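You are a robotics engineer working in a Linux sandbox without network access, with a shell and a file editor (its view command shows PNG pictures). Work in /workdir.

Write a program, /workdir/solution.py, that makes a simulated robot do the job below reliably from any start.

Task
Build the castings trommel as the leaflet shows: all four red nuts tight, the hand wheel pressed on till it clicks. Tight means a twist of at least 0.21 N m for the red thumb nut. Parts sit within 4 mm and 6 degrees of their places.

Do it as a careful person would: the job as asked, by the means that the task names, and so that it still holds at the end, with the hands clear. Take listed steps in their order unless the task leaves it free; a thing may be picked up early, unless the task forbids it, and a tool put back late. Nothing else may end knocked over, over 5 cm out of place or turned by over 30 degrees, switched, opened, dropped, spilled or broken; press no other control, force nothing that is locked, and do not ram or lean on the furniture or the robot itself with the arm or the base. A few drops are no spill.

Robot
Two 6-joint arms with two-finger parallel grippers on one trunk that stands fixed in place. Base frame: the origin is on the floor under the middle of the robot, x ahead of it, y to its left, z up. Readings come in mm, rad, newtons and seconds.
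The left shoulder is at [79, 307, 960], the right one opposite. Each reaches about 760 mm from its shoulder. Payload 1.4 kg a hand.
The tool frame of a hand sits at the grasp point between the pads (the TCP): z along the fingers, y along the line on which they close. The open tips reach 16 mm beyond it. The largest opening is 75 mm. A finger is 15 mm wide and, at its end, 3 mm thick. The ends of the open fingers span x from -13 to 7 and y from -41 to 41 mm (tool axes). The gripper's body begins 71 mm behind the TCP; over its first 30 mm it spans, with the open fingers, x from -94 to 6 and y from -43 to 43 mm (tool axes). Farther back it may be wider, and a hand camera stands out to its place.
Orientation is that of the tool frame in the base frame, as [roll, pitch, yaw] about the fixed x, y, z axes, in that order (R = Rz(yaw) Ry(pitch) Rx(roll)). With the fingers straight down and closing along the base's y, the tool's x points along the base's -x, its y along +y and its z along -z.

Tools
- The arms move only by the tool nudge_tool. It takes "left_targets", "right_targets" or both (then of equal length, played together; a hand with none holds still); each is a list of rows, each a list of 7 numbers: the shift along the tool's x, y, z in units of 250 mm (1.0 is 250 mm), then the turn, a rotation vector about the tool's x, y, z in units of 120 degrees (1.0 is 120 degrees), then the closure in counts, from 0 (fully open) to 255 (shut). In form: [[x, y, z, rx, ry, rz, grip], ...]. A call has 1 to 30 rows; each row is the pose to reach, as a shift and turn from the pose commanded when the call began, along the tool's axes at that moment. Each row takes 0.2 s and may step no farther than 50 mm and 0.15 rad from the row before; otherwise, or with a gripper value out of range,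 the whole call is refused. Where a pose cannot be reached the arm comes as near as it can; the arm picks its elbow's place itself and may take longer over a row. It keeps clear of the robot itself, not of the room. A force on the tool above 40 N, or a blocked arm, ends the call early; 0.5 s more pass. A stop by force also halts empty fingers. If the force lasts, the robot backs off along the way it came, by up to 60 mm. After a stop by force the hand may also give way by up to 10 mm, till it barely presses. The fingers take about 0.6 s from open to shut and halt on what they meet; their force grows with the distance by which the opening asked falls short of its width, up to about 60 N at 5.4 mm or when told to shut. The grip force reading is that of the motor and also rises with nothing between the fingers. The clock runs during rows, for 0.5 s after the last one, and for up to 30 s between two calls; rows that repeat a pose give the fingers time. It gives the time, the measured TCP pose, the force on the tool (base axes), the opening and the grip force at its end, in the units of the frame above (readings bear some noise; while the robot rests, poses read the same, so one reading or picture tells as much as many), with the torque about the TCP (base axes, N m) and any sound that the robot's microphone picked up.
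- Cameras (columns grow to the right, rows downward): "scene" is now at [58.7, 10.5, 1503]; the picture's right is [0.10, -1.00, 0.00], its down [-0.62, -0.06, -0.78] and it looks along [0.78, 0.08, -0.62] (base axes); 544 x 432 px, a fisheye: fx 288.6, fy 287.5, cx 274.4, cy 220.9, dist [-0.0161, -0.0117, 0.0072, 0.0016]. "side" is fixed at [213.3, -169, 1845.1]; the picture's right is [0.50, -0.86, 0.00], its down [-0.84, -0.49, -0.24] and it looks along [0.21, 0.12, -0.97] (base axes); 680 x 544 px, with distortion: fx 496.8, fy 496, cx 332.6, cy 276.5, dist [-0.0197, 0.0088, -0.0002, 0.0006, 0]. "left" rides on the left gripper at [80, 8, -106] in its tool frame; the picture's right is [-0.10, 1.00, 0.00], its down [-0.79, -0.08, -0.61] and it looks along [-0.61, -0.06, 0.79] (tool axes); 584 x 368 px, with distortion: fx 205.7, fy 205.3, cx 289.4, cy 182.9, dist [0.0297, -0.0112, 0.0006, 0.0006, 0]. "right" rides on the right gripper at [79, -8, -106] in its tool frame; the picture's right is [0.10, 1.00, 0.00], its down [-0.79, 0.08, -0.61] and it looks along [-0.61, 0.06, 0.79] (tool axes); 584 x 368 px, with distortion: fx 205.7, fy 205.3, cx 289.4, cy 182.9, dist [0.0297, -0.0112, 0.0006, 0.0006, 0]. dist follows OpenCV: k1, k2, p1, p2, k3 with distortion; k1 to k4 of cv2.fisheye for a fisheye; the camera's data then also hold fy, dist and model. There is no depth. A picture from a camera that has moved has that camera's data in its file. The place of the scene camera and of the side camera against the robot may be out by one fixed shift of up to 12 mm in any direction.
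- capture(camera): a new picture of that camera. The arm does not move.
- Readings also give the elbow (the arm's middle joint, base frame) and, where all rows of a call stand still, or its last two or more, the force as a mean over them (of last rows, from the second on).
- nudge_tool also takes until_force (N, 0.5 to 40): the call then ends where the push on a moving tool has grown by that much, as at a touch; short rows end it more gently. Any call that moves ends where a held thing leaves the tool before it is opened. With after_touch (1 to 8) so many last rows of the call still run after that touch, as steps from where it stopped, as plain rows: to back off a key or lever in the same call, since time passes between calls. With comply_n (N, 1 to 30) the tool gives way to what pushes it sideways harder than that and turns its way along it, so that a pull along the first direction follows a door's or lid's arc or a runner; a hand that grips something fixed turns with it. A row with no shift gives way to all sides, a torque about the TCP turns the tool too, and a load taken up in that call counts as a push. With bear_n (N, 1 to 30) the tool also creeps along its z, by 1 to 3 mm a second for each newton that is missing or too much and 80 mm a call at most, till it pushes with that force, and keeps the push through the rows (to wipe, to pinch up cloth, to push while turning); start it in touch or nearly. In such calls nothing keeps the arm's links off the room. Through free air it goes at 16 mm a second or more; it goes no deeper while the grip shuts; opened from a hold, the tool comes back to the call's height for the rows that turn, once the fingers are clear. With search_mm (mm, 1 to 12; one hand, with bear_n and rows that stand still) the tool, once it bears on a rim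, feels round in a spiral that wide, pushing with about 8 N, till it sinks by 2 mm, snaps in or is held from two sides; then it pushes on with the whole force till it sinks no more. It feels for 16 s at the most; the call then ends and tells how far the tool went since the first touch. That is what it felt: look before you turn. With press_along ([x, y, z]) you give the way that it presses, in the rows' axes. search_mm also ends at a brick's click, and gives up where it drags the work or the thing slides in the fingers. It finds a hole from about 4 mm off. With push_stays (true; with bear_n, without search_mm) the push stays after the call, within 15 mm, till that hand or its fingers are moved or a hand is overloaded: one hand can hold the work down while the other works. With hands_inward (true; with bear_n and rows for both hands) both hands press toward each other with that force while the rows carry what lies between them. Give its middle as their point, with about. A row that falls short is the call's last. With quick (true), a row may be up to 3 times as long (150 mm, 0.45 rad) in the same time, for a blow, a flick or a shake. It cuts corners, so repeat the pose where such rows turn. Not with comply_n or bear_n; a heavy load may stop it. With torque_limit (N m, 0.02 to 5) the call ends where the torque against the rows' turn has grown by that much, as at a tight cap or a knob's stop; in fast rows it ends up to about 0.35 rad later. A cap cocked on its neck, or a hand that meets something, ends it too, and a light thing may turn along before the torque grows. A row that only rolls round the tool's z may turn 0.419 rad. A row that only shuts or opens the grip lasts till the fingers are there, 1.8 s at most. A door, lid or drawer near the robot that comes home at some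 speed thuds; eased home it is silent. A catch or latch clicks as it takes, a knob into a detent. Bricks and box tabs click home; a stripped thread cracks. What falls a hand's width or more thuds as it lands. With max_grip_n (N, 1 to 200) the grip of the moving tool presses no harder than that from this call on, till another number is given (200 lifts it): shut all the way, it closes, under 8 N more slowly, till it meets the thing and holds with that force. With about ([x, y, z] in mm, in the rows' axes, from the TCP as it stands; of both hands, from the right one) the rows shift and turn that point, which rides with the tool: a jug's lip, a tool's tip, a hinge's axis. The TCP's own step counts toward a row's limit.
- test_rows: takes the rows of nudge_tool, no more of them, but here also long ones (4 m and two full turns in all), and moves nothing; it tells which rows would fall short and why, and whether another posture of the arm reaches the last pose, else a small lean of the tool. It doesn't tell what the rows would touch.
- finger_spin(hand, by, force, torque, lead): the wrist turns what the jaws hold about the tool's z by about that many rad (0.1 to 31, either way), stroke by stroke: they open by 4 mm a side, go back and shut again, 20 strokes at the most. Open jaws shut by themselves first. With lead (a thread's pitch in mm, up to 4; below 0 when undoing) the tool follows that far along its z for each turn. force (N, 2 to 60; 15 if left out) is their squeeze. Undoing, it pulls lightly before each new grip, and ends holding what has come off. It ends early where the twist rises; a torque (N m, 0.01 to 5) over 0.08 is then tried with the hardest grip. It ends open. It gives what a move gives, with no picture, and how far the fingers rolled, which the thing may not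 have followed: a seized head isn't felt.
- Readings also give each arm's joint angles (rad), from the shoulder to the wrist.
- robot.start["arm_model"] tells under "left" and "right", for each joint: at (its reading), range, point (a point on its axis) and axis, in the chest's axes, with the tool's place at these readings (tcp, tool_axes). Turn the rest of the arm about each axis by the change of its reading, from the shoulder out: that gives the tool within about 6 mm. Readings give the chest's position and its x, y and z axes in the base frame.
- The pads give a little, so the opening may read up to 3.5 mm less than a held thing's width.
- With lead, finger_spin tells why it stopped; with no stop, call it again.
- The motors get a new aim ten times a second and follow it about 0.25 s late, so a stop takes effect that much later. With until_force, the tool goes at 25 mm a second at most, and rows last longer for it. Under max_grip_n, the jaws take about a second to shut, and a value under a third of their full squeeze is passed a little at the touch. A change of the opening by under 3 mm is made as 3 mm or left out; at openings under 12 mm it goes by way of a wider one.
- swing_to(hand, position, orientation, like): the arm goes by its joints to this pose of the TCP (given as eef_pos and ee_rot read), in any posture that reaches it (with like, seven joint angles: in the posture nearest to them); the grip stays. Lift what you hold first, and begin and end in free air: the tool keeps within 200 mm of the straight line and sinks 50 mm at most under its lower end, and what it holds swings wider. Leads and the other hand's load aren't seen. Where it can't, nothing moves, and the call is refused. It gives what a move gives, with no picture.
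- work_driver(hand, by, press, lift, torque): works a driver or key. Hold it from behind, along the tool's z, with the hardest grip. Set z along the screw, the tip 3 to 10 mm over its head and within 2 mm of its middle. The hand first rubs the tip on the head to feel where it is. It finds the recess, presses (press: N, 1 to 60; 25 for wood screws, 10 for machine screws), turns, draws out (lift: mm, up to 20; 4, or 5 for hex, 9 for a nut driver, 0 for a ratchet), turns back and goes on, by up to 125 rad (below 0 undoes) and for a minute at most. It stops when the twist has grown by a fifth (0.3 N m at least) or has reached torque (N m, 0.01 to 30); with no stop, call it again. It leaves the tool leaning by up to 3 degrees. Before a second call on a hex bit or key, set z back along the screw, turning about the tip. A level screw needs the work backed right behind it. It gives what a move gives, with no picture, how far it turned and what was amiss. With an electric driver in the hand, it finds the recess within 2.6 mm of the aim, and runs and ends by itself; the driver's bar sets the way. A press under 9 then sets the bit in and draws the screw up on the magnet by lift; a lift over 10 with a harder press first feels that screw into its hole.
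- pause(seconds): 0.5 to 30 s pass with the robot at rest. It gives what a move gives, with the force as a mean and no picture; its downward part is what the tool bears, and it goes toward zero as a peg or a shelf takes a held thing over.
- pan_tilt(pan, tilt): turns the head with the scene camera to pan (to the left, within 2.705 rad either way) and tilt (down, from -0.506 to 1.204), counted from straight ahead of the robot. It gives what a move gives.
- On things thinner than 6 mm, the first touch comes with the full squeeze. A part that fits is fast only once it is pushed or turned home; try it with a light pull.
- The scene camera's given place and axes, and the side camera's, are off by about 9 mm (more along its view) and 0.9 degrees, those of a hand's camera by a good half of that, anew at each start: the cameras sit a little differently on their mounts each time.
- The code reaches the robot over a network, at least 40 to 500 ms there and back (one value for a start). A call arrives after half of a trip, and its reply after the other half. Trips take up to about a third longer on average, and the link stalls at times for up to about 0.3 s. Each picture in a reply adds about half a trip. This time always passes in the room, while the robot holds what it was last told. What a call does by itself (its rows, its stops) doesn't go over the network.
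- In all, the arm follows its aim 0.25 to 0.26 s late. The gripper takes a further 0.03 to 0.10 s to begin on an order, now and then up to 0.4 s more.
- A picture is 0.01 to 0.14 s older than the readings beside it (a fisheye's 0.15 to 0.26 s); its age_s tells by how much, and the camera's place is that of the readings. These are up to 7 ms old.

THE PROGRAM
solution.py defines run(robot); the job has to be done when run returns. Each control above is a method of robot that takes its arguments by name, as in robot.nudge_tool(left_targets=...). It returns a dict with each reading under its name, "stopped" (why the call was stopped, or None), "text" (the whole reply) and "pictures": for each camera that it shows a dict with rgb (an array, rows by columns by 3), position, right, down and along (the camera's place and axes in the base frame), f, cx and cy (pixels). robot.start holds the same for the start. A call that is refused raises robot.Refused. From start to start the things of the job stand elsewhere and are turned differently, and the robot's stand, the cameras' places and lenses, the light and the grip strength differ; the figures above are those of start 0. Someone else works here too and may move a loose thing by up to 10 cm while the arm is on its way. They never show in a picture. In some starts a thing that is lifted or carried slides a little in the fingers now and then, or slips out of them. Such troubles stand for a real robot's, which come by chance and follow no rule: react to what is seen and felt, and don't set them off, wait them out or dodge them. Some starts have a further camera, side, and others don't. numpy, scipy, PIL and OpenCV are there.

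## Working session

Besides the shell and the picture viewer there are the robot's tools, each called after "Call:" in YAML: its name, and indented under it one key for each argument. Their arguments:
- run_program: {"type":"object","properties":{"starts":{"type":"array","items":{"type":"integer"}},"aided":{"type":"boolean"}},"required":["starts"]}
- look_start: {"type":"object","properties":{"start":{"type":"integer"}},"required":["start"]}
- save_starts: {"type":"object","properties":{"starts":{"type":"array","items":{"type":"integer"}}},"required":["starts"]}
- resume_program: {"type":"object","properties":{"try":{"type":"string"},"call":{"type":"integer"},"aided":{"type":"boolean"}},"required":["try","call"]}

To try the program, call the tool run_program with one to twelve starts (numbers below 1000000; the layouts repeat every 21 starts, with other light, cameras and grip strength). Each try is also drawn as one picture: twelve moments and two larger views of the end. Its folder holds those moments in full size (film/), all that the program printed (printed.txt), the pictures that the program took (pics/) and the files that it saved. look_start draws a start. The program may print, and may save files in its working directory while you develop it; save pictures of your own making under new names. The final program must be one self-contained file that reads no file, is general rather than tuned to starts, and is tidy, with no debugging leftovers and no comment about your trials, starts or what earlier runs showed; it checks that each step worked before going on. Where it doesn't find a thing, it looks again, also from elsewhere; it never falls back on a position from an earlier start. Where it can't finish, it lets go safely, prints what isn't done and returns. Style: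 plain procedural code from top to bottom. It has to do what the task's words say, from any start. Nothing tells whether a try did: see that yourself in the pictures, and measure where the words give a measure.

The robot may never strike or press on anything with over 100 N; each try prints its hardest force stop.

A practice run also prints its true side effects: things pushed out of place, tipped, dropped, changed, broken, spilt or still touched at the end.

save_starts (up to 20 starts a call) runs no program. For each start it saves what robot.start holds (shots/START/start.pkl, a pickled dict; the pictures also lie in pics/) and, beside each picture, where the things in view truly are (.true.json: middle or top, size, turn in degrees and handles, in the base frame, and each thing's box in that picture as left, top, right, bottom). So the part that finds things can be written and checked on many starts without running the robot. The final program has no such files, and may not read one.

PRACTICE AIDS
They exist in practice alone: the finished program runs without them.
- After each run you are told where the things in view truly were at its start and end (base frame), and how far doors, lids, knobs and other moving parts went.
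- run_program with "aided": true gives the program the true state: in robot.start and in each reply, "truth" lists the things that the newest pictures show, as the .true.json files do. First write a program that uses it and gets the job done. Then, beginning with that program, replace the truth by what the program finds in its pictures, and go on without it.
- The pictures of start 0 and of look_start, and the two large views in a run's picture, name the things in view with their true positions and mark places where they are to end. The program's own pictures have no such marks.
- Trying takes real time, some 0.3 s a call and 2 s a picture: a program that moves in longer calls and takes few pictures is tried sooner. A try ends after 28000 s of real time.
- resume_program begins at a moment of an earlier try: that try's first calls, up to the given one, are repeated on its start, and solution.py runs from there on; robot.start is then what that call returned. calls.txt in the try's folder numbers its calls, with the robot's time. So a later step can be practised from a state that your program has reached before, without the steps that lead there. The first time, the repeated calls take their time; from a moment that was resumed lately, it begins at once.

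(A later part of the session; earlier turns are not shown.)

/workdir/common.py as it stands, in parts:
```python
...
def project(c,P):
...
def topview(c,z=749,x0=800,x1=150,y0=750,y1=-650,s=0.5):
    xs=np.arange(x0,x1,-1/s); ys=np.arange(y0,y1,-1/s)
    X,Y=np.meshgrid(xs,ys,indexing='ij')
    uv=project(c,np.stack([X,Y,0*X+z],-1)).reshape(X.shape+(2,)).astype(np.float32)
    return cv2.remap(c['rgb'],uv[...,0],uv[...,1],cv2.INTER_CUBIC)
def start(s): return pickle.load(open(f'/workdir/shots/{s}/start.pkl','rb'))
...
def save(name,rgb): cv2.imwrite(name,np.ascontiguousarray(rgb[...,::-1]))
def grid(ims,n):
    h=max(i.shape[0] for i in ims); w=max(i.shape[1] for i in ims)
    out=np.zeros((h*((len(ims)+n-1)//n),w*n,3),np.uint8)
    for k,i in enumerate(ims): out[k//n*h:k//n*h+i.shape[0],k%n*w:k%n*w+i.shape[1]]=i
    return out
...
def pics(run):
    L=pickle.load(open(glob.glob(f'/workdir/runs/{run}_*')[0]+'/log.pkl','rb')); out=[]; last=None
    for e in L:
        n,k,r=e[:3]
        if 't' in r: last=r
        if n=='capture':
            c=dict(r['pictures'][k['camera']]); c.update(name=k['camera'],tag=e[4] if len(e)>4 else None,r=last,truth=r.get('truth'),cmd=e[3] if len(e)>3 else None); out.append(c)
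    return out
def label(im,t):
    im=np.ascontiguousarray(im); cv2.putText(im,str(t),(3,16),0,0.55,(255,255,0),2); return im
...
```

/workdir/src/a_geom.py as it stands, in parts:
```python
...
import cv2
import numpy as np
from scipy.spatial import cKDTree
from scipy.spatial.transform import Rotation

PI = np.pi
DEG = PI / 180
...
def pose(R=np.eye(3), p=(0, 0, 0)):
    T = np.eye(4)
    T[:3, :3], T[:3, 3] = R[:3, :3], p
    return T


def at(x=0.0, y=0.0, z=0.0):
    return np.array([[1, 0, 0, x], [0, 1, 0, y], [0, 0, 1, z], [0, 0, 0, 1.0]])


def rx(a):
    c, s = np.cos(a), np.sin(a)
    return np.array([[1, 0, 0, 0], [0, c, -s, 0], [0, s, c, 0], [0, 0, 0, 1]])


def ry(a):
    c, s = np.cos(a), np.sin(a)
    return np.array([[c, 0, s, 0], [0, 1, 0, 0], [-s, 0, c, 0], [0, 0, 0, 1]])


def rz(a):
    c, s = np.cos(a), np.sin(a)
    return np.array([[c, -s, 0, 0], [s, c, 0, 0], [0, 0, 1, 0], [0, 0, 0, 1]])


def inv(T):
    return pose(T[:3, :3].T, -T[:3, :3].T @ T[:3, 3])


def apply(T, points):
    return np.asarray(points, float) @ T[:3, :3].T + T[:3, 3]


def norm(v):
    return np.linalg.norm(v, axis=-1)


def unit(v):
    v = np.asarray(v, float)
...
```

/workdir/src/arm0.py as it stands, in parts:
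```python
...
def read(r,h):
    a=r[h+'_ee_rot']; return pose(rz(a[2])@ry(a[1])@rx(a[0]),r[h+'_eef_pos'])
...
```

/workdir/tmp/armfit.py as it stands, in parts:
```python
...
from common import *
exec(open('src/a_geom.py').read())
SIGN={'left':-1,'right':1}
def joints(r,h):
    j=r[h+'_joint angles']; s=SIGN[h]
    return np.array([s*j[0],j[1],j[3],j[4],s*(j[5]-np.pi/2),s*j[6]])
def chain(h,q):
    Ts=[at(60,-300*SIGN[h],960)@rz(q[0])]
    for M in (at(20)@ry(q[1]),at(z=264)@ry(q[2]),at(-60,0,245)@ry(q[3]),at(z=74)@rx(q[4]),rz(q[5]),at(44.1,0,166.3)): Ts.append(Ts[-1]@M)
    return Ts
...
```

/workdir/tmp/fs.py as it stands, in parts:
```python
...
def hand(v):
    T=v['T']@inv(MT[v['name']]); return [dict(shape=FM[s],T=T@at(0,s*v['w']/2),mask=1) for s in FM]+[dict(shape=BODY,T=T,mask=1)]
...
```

View /workdir/tmp/a.png

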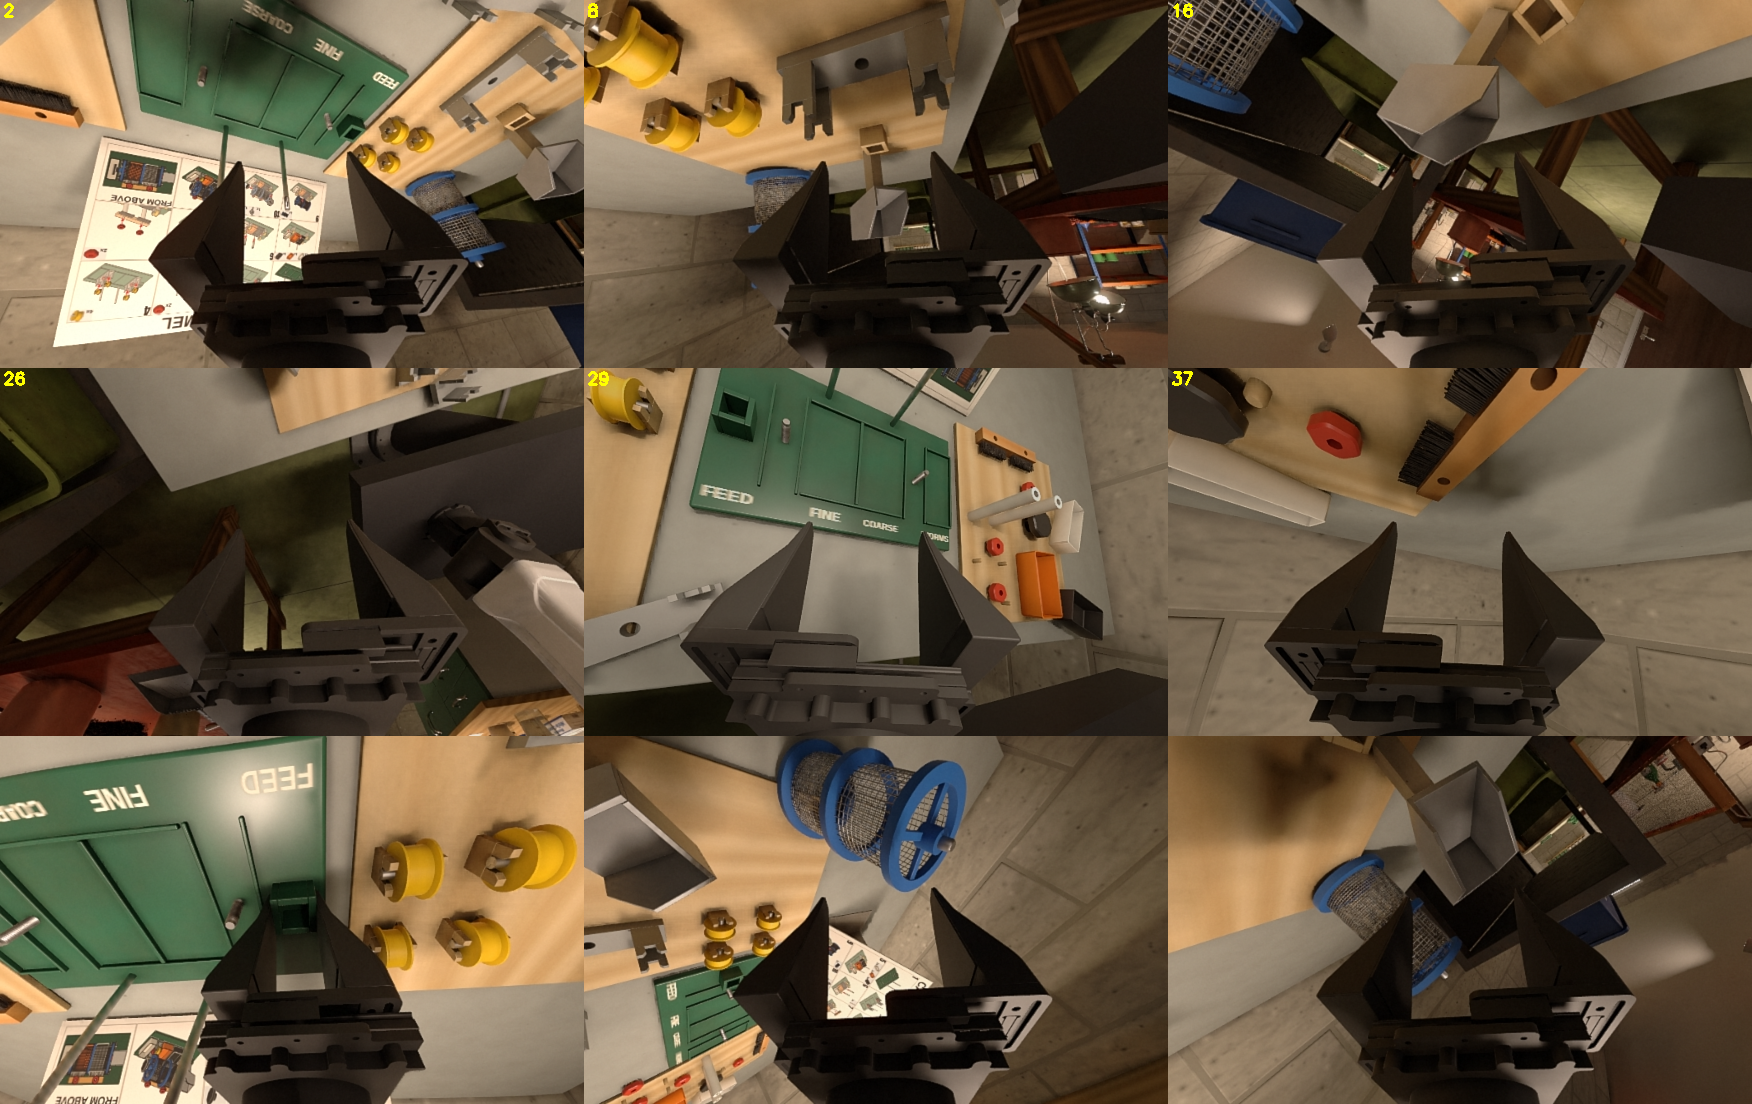

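```bash
cd /workdir && export OMP_NUM_THREADS=1 && cat > tmp/t.py <<'E'
import sys; sys.path.insert(0,'/workdir')
from common import *
ims=[]
for s in (7,8,9,13,10,15,16,17,18,19,20,3):
    im=topview(start(s)['pictures']['side'],z=749,x0=780,x1=170,y0=680,y1=-560,s=0.5)
    ims.append(label((255*(im/255)**.8).astype(np.uint8),s))
save('tmp/a.png',grid(ims,3))
E
python3 tmp/t.py; cat runs/006_start33/printed.txt
```

```text
[440.5 197.9 780.5] [-0.2 -0.1 -0.1] [0.2, 0.0, 1.0] [0.03, 0.06, 0.01] 57.0 [([439.0, 70.0, 810.0], -91.0, 0)] []
[440.5 198.7 778.1] [-0.2 -0.1 -0. ] [-1.1, -0.8, 4.6] [-0.03, 0.09, 0.08] 29.2 [([439.0, 70.0, 810.0], -91.0, 0)] []
[439.5 198.1 780.7] [-0.2  0.  -0.1] [-3.0, 0.2, -10.2] [-0.08, 0.09, -0.05] 29.2 [([439.0, 70.0, 810.0], -91.0, 0)] []
[440.4 198.3 788. ] [ 0.8  0.2 -0.1] [5.5, -4.3, -18.9] [0.55, -0.25, 0.08] 29.2 [([440.0, 69.0, 813.0], -91.0, 1)] []
[440.9 197.6 794.8] [ 1.7  0.6 -0.3] [-2.6, -2.6, -20.3] [0.82, -0.3, -0.03] 29.4 [([440.0, 67.0, 816.0], -91.0, 3)] []
[441.3 196.5 806.2] [ 2.3  1.3 -0.3] [-10.4, -1.3, -20.9] [0.93, -0.47, -0.07] 29.8 [([440.0, 65.0, 821.0], -91.0, 5)] []
[426.4 198.6 814.7] [2.7 0.  2.5] [6.6, -5.9, -23.4] [1.03, -0.04, 0.47] 30.3 [([432.0, 67.0, 825.0], -88.0, 7)] []
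[412.4 200.  817.9] [ 2.6 -1.2  4.4] [9.3, -4.6, -20.2] [0.69, -0.11, 0.67] 30.4 [([426.0, 70.0, 827.0], -86.0, 7)] []
[397.  202.2 821.4] [ 2.7 -2.5  5.9] [15.3, -5.4, -21.8] [0.5, -0.14, 0.84] 30.8 [([416.0, 74.0, 829.0], -83.0, 8)] []
[374.6 208.8 825.9] [ 4.1 -2.2  5.8] [13.6, -3.0, -21.5] [0.59, -0.15, 0.74] 30.8 [([394.0, 81.0, 832.0], -83.0, 9)] []
[374.6 214.7 786.5] [ 2.9 -2.9  6.4] [0.5, 7.0, 7.3] [-0.74, -0.22, 0.95] 29.8 [([393.0, 92.0, 813.0], -83.0, 1)] []
[373.1 213.9 786.3] [ 2.1 -6.2  6. ] [6.9, 8.2, 6.6] [-0.98, 0.46, 0.73] 29.6 [([393.0, 92.0, 813.0], -83.0, 1)] []
[371.5 213.3 785.5] [  2.3 -10.4   6. ] [10.3, 9.8, 5.2] [-1.03, 0.35, 0.6] 29.6 [([393.0, 92.0, 813.0], -83.0, 1)] []
Traceback (most recent call last):
  File "solution.py", line 124, in run
    say(play(h,[read(S['r'],h)],255));say(play(h,[CMD[h]],60)); T=CMD[h]
        ~~~~^^^^^^^^^^^^^^^^^^^^^^^^
  File "solution.py", line 71, in play
    rows=rows_to(h,Ts[i:i+30],grip); CMD[h]=Ts[i:i+30][-1]; r=call('nudge_tool',**{h+'_targets':rows},**k)
                                                              ~~~~^^^^^^^^^^^^^^^^^^^^^^^^^^^^^^^^^^^^^^^^
  File "solution.py", line 48, in call
    r=getattr(S['robot'],name)(**k); LOG.append((name,k,r,{h:T.copy() for h,T in CMD.items()},S.get('tag')))
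Refused: row 1 steps farther than a row can; nothing moved
```

View /workdir/tmp/a.png

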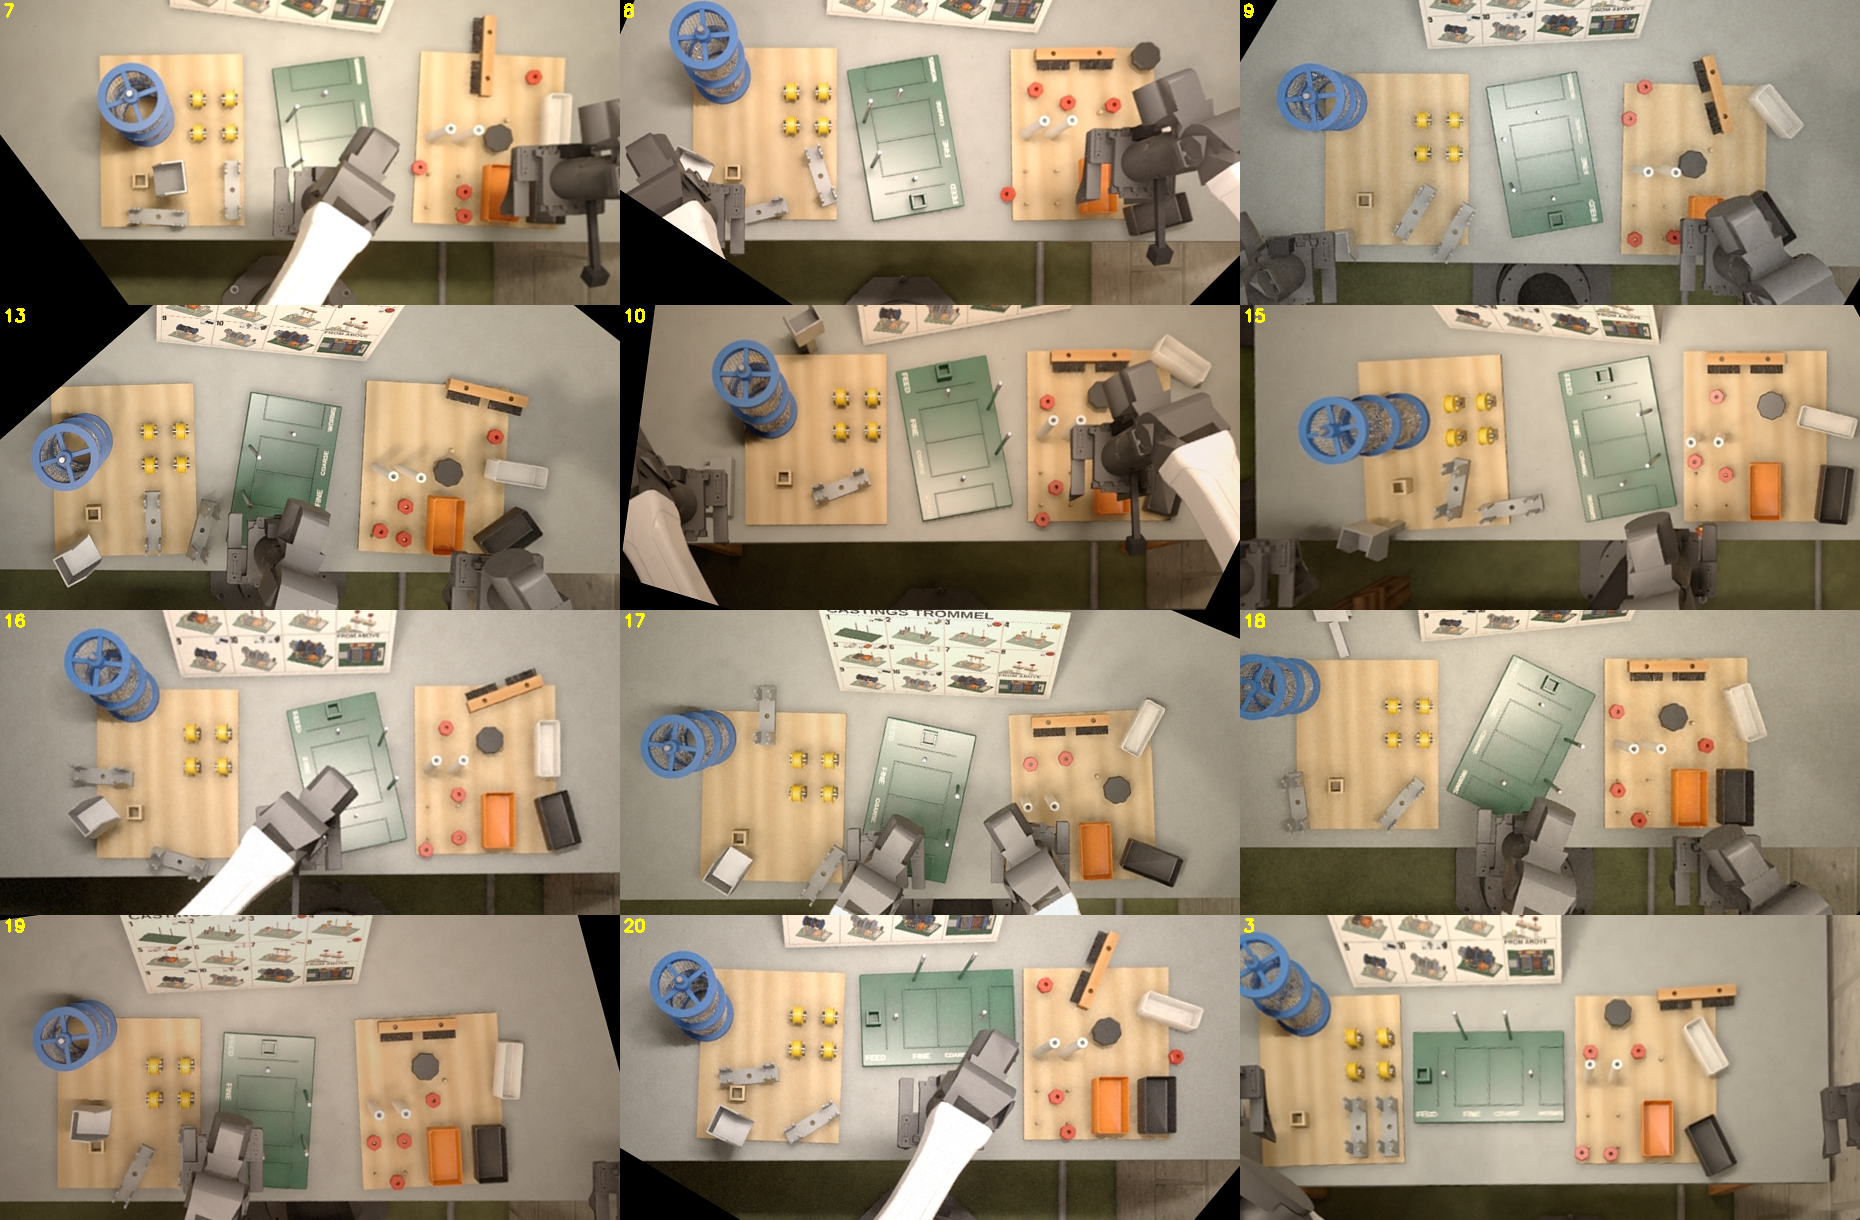

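```bash
cd /workdir && export OMP_NUM_THREADS=1
cat > tmp/t.py <<'E'
import sys; sys.path.insert(0,'/workdir')
from common import *
P=[c for c in pics('004')+pics('005') if c['tag']=='hand']
ims=[label((255*(c['rgb']/255)**.6).astype(np.uint8),i) for i,c in enumerate(P)]
save('tmp/a.png',grid(ims,3))
E
python3 tmp/t.py
```

```text
(no output)
```

View /workdir/tmp/a.png

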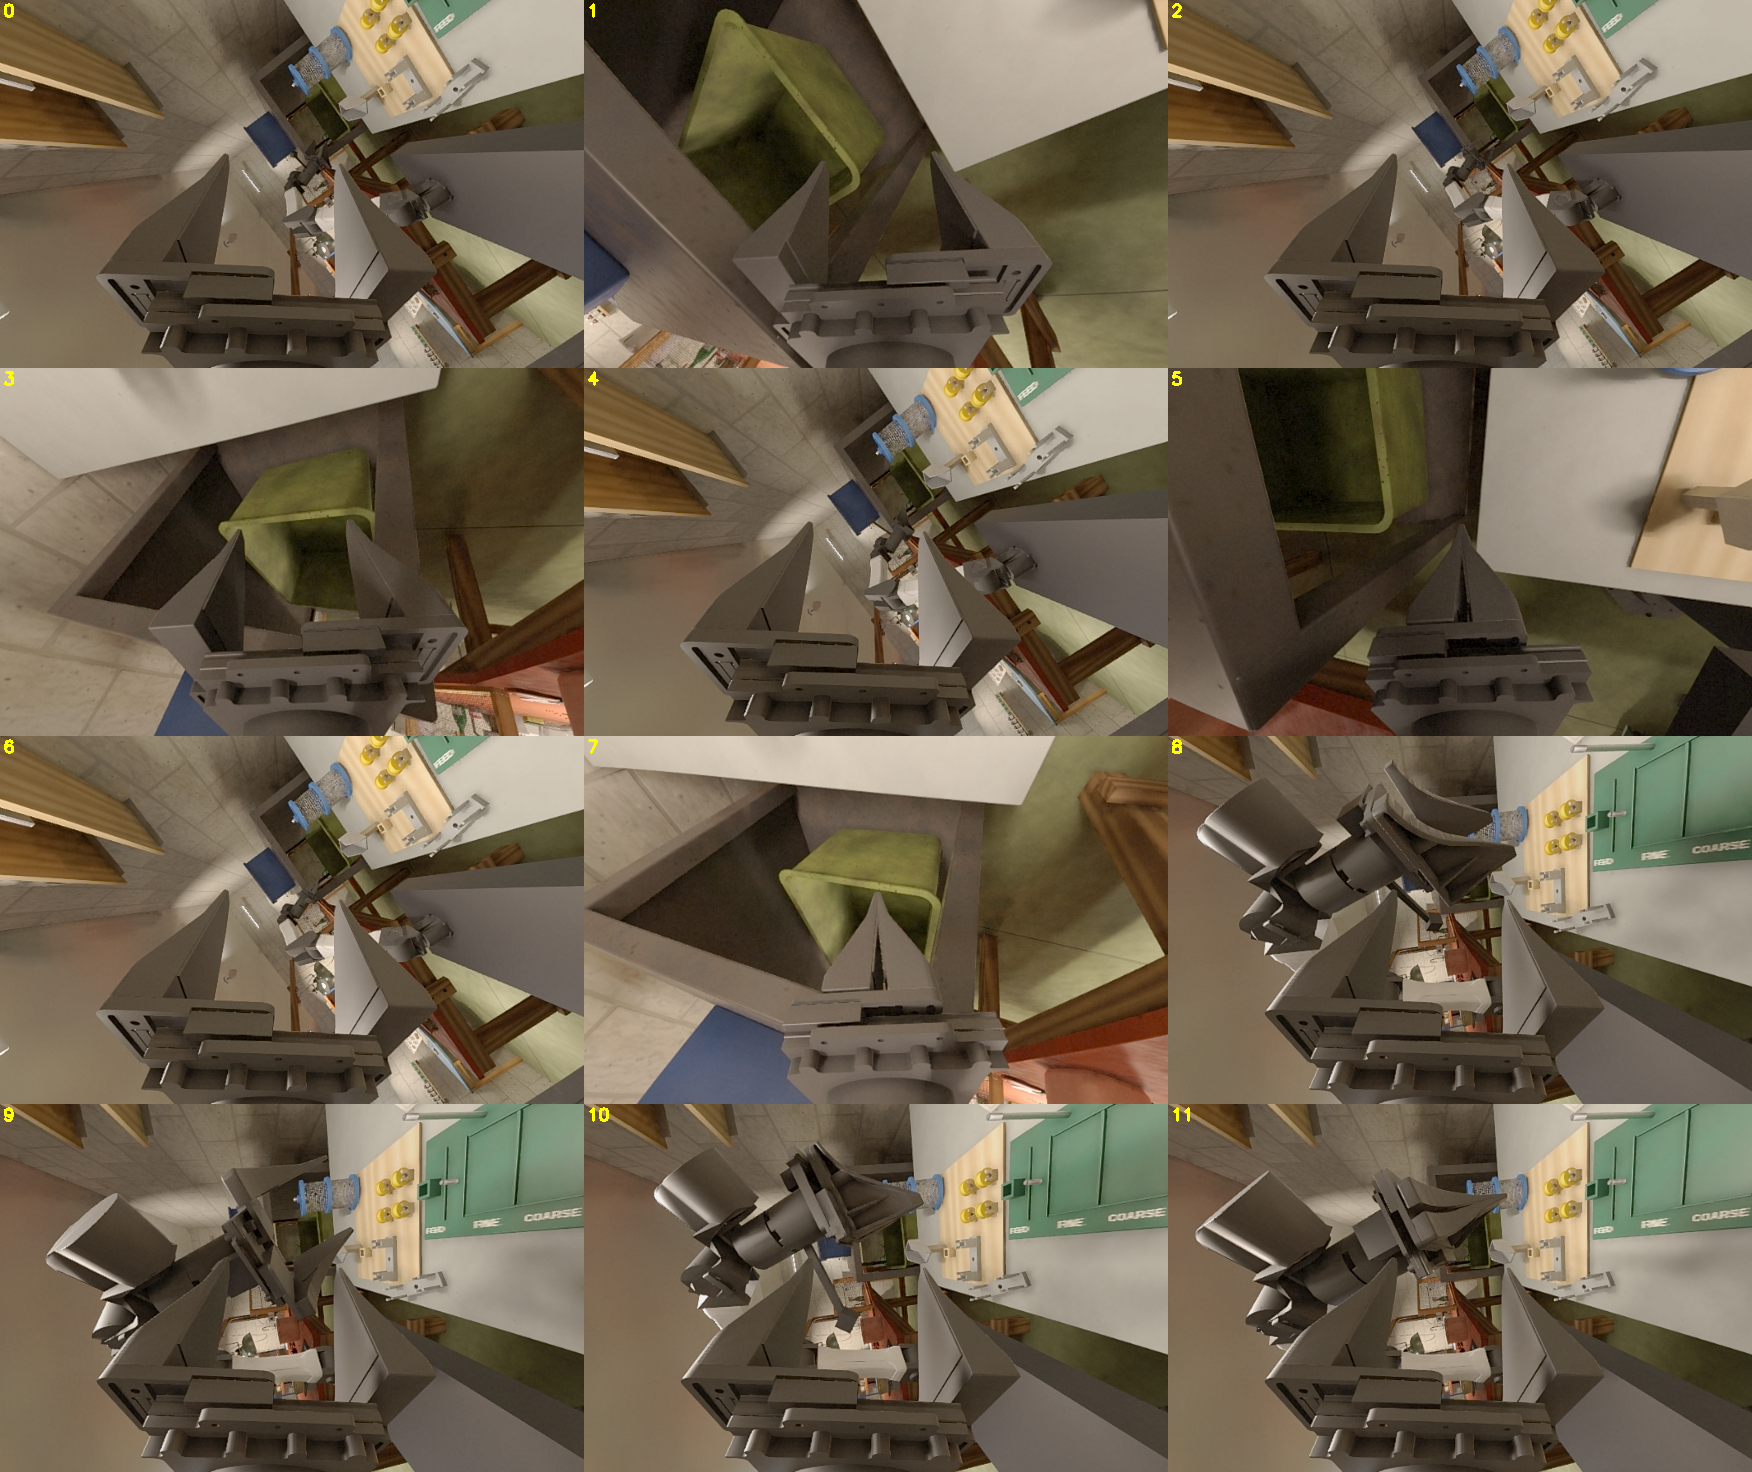

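```bash
cd /workdir && export OMP_NUM_THREADS=1 && cat > tmp/t.py <<'E'
import sys; sys.path.insert(0,'/workdir')
__name__='x'
exec(open('tmp/armfit.py').read())
P=[c for c in pics('005') if c['tag']=='hand']
ims=[]
for c in P:
    q=joints(c['r'],'left'); T=chain('left',q+np.radians([-.2,0,.2,3.7,.1,-1.3]))[-1]
    qr=joints(c['r'],'right'); E=chain('right',qr+np.radians([0,0,0,2,0,0]))[-1]@inv(chain('right',qr)[-1]); T=inv(E)@T
    e=apply(inv(T),c['position']); print(q,e,c['r']['left_width'])
    a=np.arange(-170,130,.5); b=np.arange(-290,40,.5); A,Bb=np.meshgrid(a,b)
    pts=np.stack([A,0*A,Bb],-1) if abs(e[1])>abs(e[0]+44) else np.stack([0*A-44,A+20,Bb],-1)
    uv=project(c,apply(T,pts.reshape(-1,3))).reshape(A.shape+(2,)).astype(np.float32)
    im=cv2.remap((255*(c['rgb']/255)**.6).astype(np.uint8),uv[...,0],uv[...,1],cv2.INTER_CUBIC)
    im[(b%50==0)]=(0,200,255); im[:,a%50==0]=(0,200,255); im[b==0]=(255,0,0); im[:,a==0]=(255,0,0)
    ims.append(im)
save('tmp/a.png',grid(ims,2))
E
python3 tmp/t.py
```

```text
[-0.64  0.27  1.35  0.98  0.03  0.04] [-133.42 -195.19  -15.61] 75.0
[-0.75  0.19  1.53  0.89 -0.02  1.15] [-233.05   53.19  -25.62] 75.0
[-0.56  0.24  1.43  0.93  0.07 -0.68] [  43.91 -227.95  -16.68] 0.0
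[-0.73  0.24  1.44  0.93 -0.01  0.77] [-234.23  -41.51  -23.76] 0.0
```

View /workdir/tmp/a.png

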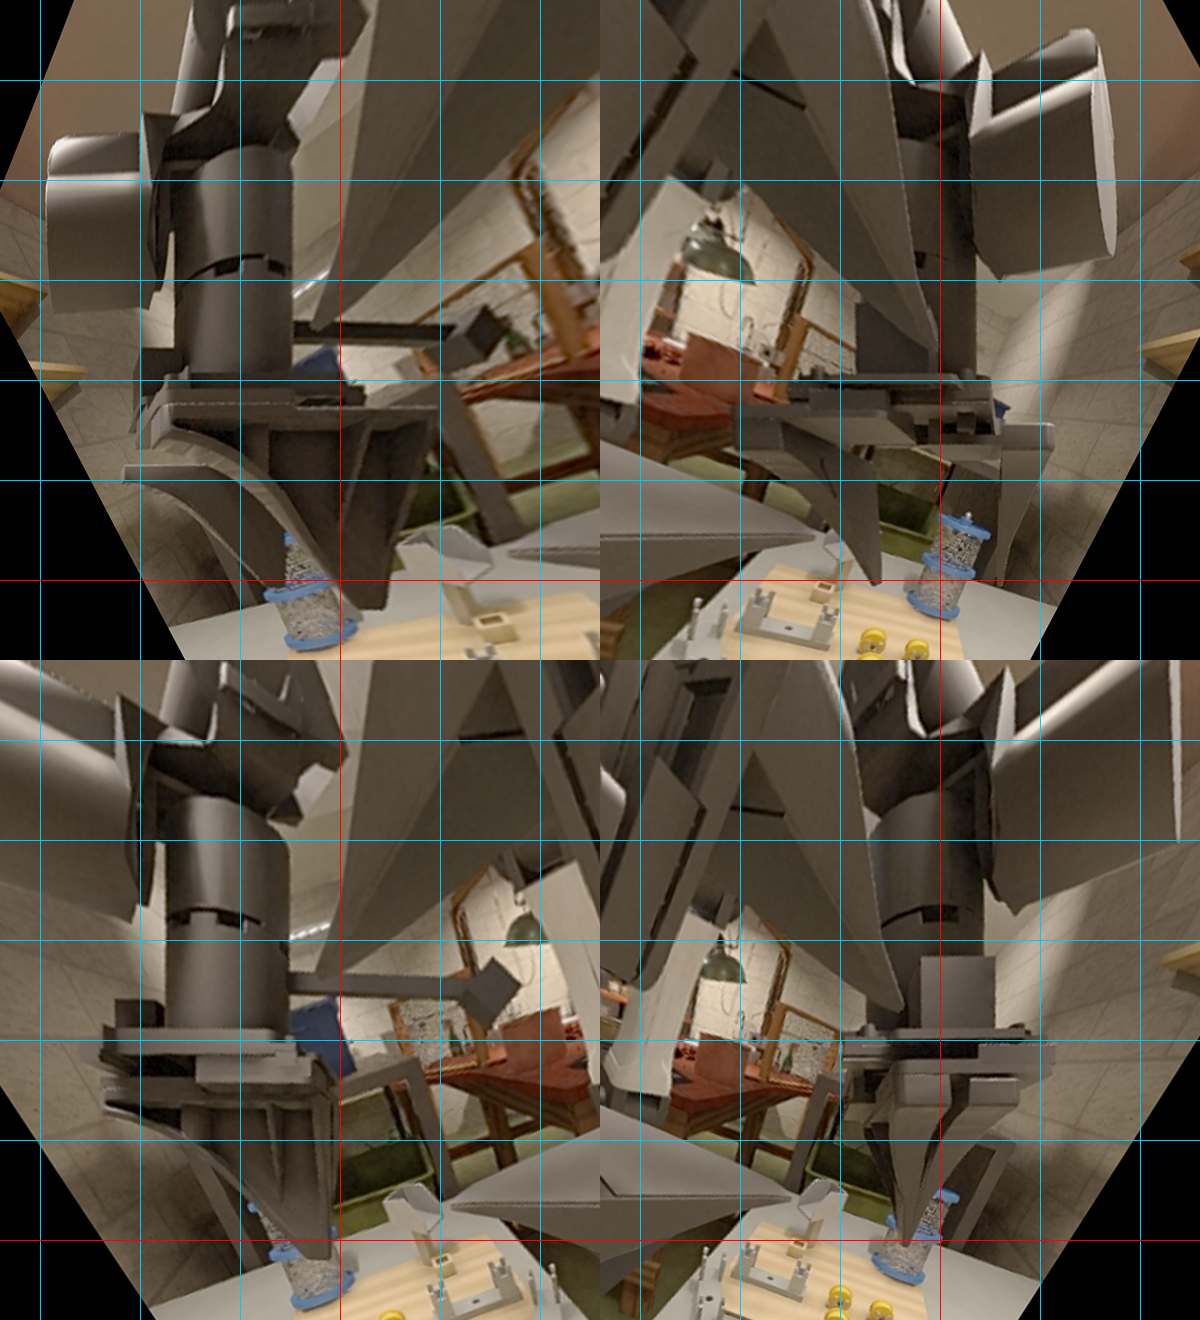

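```bash
cd /workdir && export OMP_NUM_THREADS=1 && python3 - <<'E'
import re
s=open('src/a_geom.py').read()
a=s.index('def at(x=0.0'); b=s.index('def norm(v)')
s=s[:a]+'''def at(x=0.0, y=0.0, z=0.0):
    T = np.zeros(np.broadcast(x, y, z).shape + (4, 4)) + np.eye(4)
    T[..., 0, 3], T[..., 1, 3], T[..., 2, 3] = x, y, z
    return T


def turn(i, j, a):
    T = np.zeros(np.shape(a) + (4, 4)) + np.eye(4)
    T[..., i, i] = T[..., j, j] = np.cos(a)
    T[..., j, i] = np.sin(a)
    T[..., i, j] = -T[..., j, i]
    return T


def rx(a):
    return turn(1, 2, a)


def ry(a):
    return turn(2, 0, a)


def rz(a):
    return turn(0, 1, a)


def apply(T, points):
    moved = np.asarray(points) @ np.swapaxes(T[..., :3, :3], -1, -2)
    return moved + (T[..., :3, 3] if np.ndim(points) == 1 else T[..., None, :3, 3])


'''+s[b:]
s=s.replace("import numpy as np\n","import numpy as np\nfrom numpy.linalg import inv\n")
open('src/a_geom.py','w').write(s)
E
cat > src/d_arm.py <<'E'


# ---------------------------------------------------------------- the arms' kinematics

LOWEST = np.array([-2.58, -1.536, 0.035, -1.536, -1.536, -2.059])
HIGHEST = np.array([2.58, 2.059, 3.054, 1.536, 1.536, 2.059])
UPPER_ARM, FOREARM, ELBOW_BEND, WRIST = 264.0, np.hypot(60, 245), np.arctan2(60, 245), 74.0
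TCP = np.array([44.1, 0, 166.3])


def links(hand, q):
    """The frames of the six joints and of the tool, as the robot reckons them."""
    q = np.moveaxis(np.asarray(q, float), -1, 0)
    frames = [at(*hand['shoulder']) @ rz(q[0])]
    for step in (at(20) @ ry(q[1]), at(z=UPPER_ARM) @ ry(q[2]), at(-60, 0, 245) @ ry(q[3]), at(z=WRIST) @ rx(q[4]), rz(q[5]),
                 at(*TCP)):
        frames.append(frames[-1] @ step)
    return frames


def plain_pose(hand, q):
    return links(hand, q)[-1]


def plain_joints(hand, T):
    """The joint angles for a tool pose. Beyond the arm's reach the elbow's angle comes out below its range."""
    x, y, z = np.moveaxis(apply(T, -TCP) - hand['shoulder'], -1, 0)
    swing = np.arctan2(y, x)
    M = rz(-swing) @ T
    pitch = (np.arctan2(M[..., 0, 2], M[..., 2, 2]) + 1) % (2 * PI) - 1
    out, up = np.hypot(x, y) - 20 - WRIST * np.sin(pitch), z - WRIST * np.cos(pitch)
    c = (out ** 2 + up ** 2 - UPPER_ARM ** 2 - FOREARM ** 2) / (2 * UPPER_ARM * FOREARM)
    bend = np.arccos(np.clip(c, -1, 1))
    lean = np.arctan2(out, up) - np.arctan2(FOREARM * np.sin(bend), UPPER_ARM + FOREARM * np.cos(bend))
    elbow = np.where(c > 1, 1 - c, bend + ELBOW_BEND)
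    return np.stack([swing, lean, elbow, pitch - lean - elbow, -np.arcsin(np.clip(M[..., 1, 2], -1, 1)),
                     np.arctan2(M[..., 1, 0], M[..., 1, 1])], -1)


def jacobian(hand, q):
    frames = links(hand, q)
    axes = np.array([T[:3, k] for T, k in zip(frames, (2, 1, 1, 1, 0, 2))])
    return np.c_[np.cross(axes, frames[-1][:3, 3] - [T[:3, 3] for T in frames[:6]]), axes].T
E
cat > src/e3.py <<'E'
import pickle, os, time
LOG=[]
H={'left':dict(name='left',side=1,shoulder=np.array([60,300,960.])),'right':dict(name='right',side=-1,shoulder=np.array([60,-300,960.]))}
S={}
def call(name,**k):
    t=time.time(); r=getattr(S['robot'],name)(**k); LOG.append((name,k,r,{h:np.array(H[h].get('cmd',0)) for h in H},S.get('tag'),time.time()-t))
    if r.get('stopped') or 'out of reach' in r['text']: print(name,S.get('tag'),r['text'][:300])
    if 't' in r: note(r)
    return r
def note(r):
    for h in H.values():
        j=r[h['name']+'_joint angles']; s=-h['side']; h['q']=np.array([s*j[0],j[1],j[3],j[4],s*(j[5]-PI/2),s*j[6]])
def swing(h,q):
    T=plain_pose(h,q); s=-h['side']; h['cmd']=q
    try: call('swing_to',hand=h['name'],position=T[:3,3].tolist(),orientation=Rotation.from_matrix(T[:3,:3]).as_euler('xyz').tolist(),like=[float(x) for x in (s*q[0],q[1],0,q[2],q[3],s*q[4]+PI/2,s*q[5])])
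    except S['robot'].Refused as e: print('refused',e); h['cmd']=h['q']
def fine(h,qs):
    out=[]; a=h['cmd']
    for b in qs:
        for n in range(1,80):
            Q=np.linspace(a,b,n+1); P=plain_pose(h,Q); D=inv(P[:-1])@P[1:]
            if norm(D[:,:3,3]).max()<48 and Rotation.from_matrix(D[:,:3,:3]).magnitude().max()<.145: break
        out+=list(Q[1:]); a=b
    return out
def play(**paths):
    paths={k:fine(H[k],v) for k,v in paths.items()}; n=max(map(len,paths.values()))
    paths={k:v+v[-1:]*(n-len(v)) for k,v in paths.items()}
    for i in range(0,n,30):
        kw={}
        for k,v in paths.items():
            h=H[k]; D=inv(plain_pose(h,h['cmd']))@plain_pose(h,v[i:i+30]); h['cmd']=v[i:i+30][-1]
            kw[k+'_targets']=[list(r)+[0] for r in np.c_[D[:,:3,3]/250,Rotation.from_matrix(D[:,:3,:3]).as_rotvec()/(120*DEG)].tolist()]
        call('nudge_tool',**kw)
def run(robot):
  t0=time.time(); print('began',t0)
  try:
    S['robot']=robot; note(robot.start); n=int(os.getcwd().split('start')[-1])
    call('pan_tilt',pan=0.1,tilt=1.05)
    for h in H.values(): swing(h,h['q']+[0,-.08,0,-.1,0,0])
    park=lambda h:np.array([.35*h['side'],-.3,1.5,1.2,0,0])
    play(**{k:[np.r_[h['cmd'][0],park(h)[1:]],park(h)] for k,h in H.items()})
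    S['tag']='survey'; call('capture',camera='scene')
    for k,h in H.items():
        s=h['side']
        for az,r,tilt,roll in ((np.arctan2(60-300*s,430),350,0,0),(0,450,15,.5),(.55*s,380,5,-.4),(.15*s,250,0,0)):
            q=plain_joints(h,at(*h['shoulder'])@rz(az)@at(r,0,45)@ry(PI-tilt*DEG)@rz(roll*s)); q=np.clip(q,LOWEST+.03,HIGHEST-.03)
            play(**{k:[q,q]}); call('capture',camera=k)
        if k=='left': play(left=[park(h)])
    print('survey',time.time()-t0,LOG[-2][2]['t'])
    if n%21<4:
        rng=np.random.default_rng(n); q0=plain_joints(h,at(450,-100,1000)@ry(PI-.3)); play(right=[q0,q0]); db=np.array([5,10,10,9,5,5])*1e-3
        for name,seq in (('d1',np.array([2.6,-2.3,2,-1.7,1.4,-1.1,.7,0])),('d2',np.repeat([1.7,-1.4,1.15,-.9,.6,0],2)[:-1]),('one',np.array([-3,-3,-2,-1.3,-.7,-.3,0]))):
            S['tag']=name
            for i in range(9):
                g=q0+rng.uniform(-1,1,6)*.008; play(right=[g+db*a for a in seq])
    print('all',time.time()-t0)
  finally:
    pickle.dump(LOG,open('log.pkl','wb'))
E
cat src/a_geom.py src/d_arm.py src/e3.py > solution.py; python3 -c "
exec(open('solution.py').read())
h=H['left']; q=np.array([.3,.5,1.4,.8,.3,-.7]); print(plain_joints(h,plain_pose(h,q)))
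for az,r,tilt,roll in ((-.5,350,0,0),(0,450,15,.5),(.55,380,5,-.4),(.15,250,0,0)): print(plain_joints(h,at(*h['shoulder'])@rz(az)@at(r,0,45)@ry(PI-tilt*DEG)@rz(roll)))
"
```

```text
[ 0.3  0.5  1.4  0.8  0.3 -0.7]
[-5.00000000e-01  5.05190558e-01  1.08889541e+00  1.54750668e+00
  1.72713188e-32  8.13133553e-17]
[-0.04754621  0.68762873  0.78750538  1.40494171 -0.01230154  0.45407157]
[ 0.59227679  0.53754781  1.02851515  1.4883408   0.00368358 -0.3578839 ]
[ 1.50000000e-01  8.66495612e-02  1.63583231e+00  1.41911078e+00
 -1.58157480e-33 -3.07787866e-17]
```

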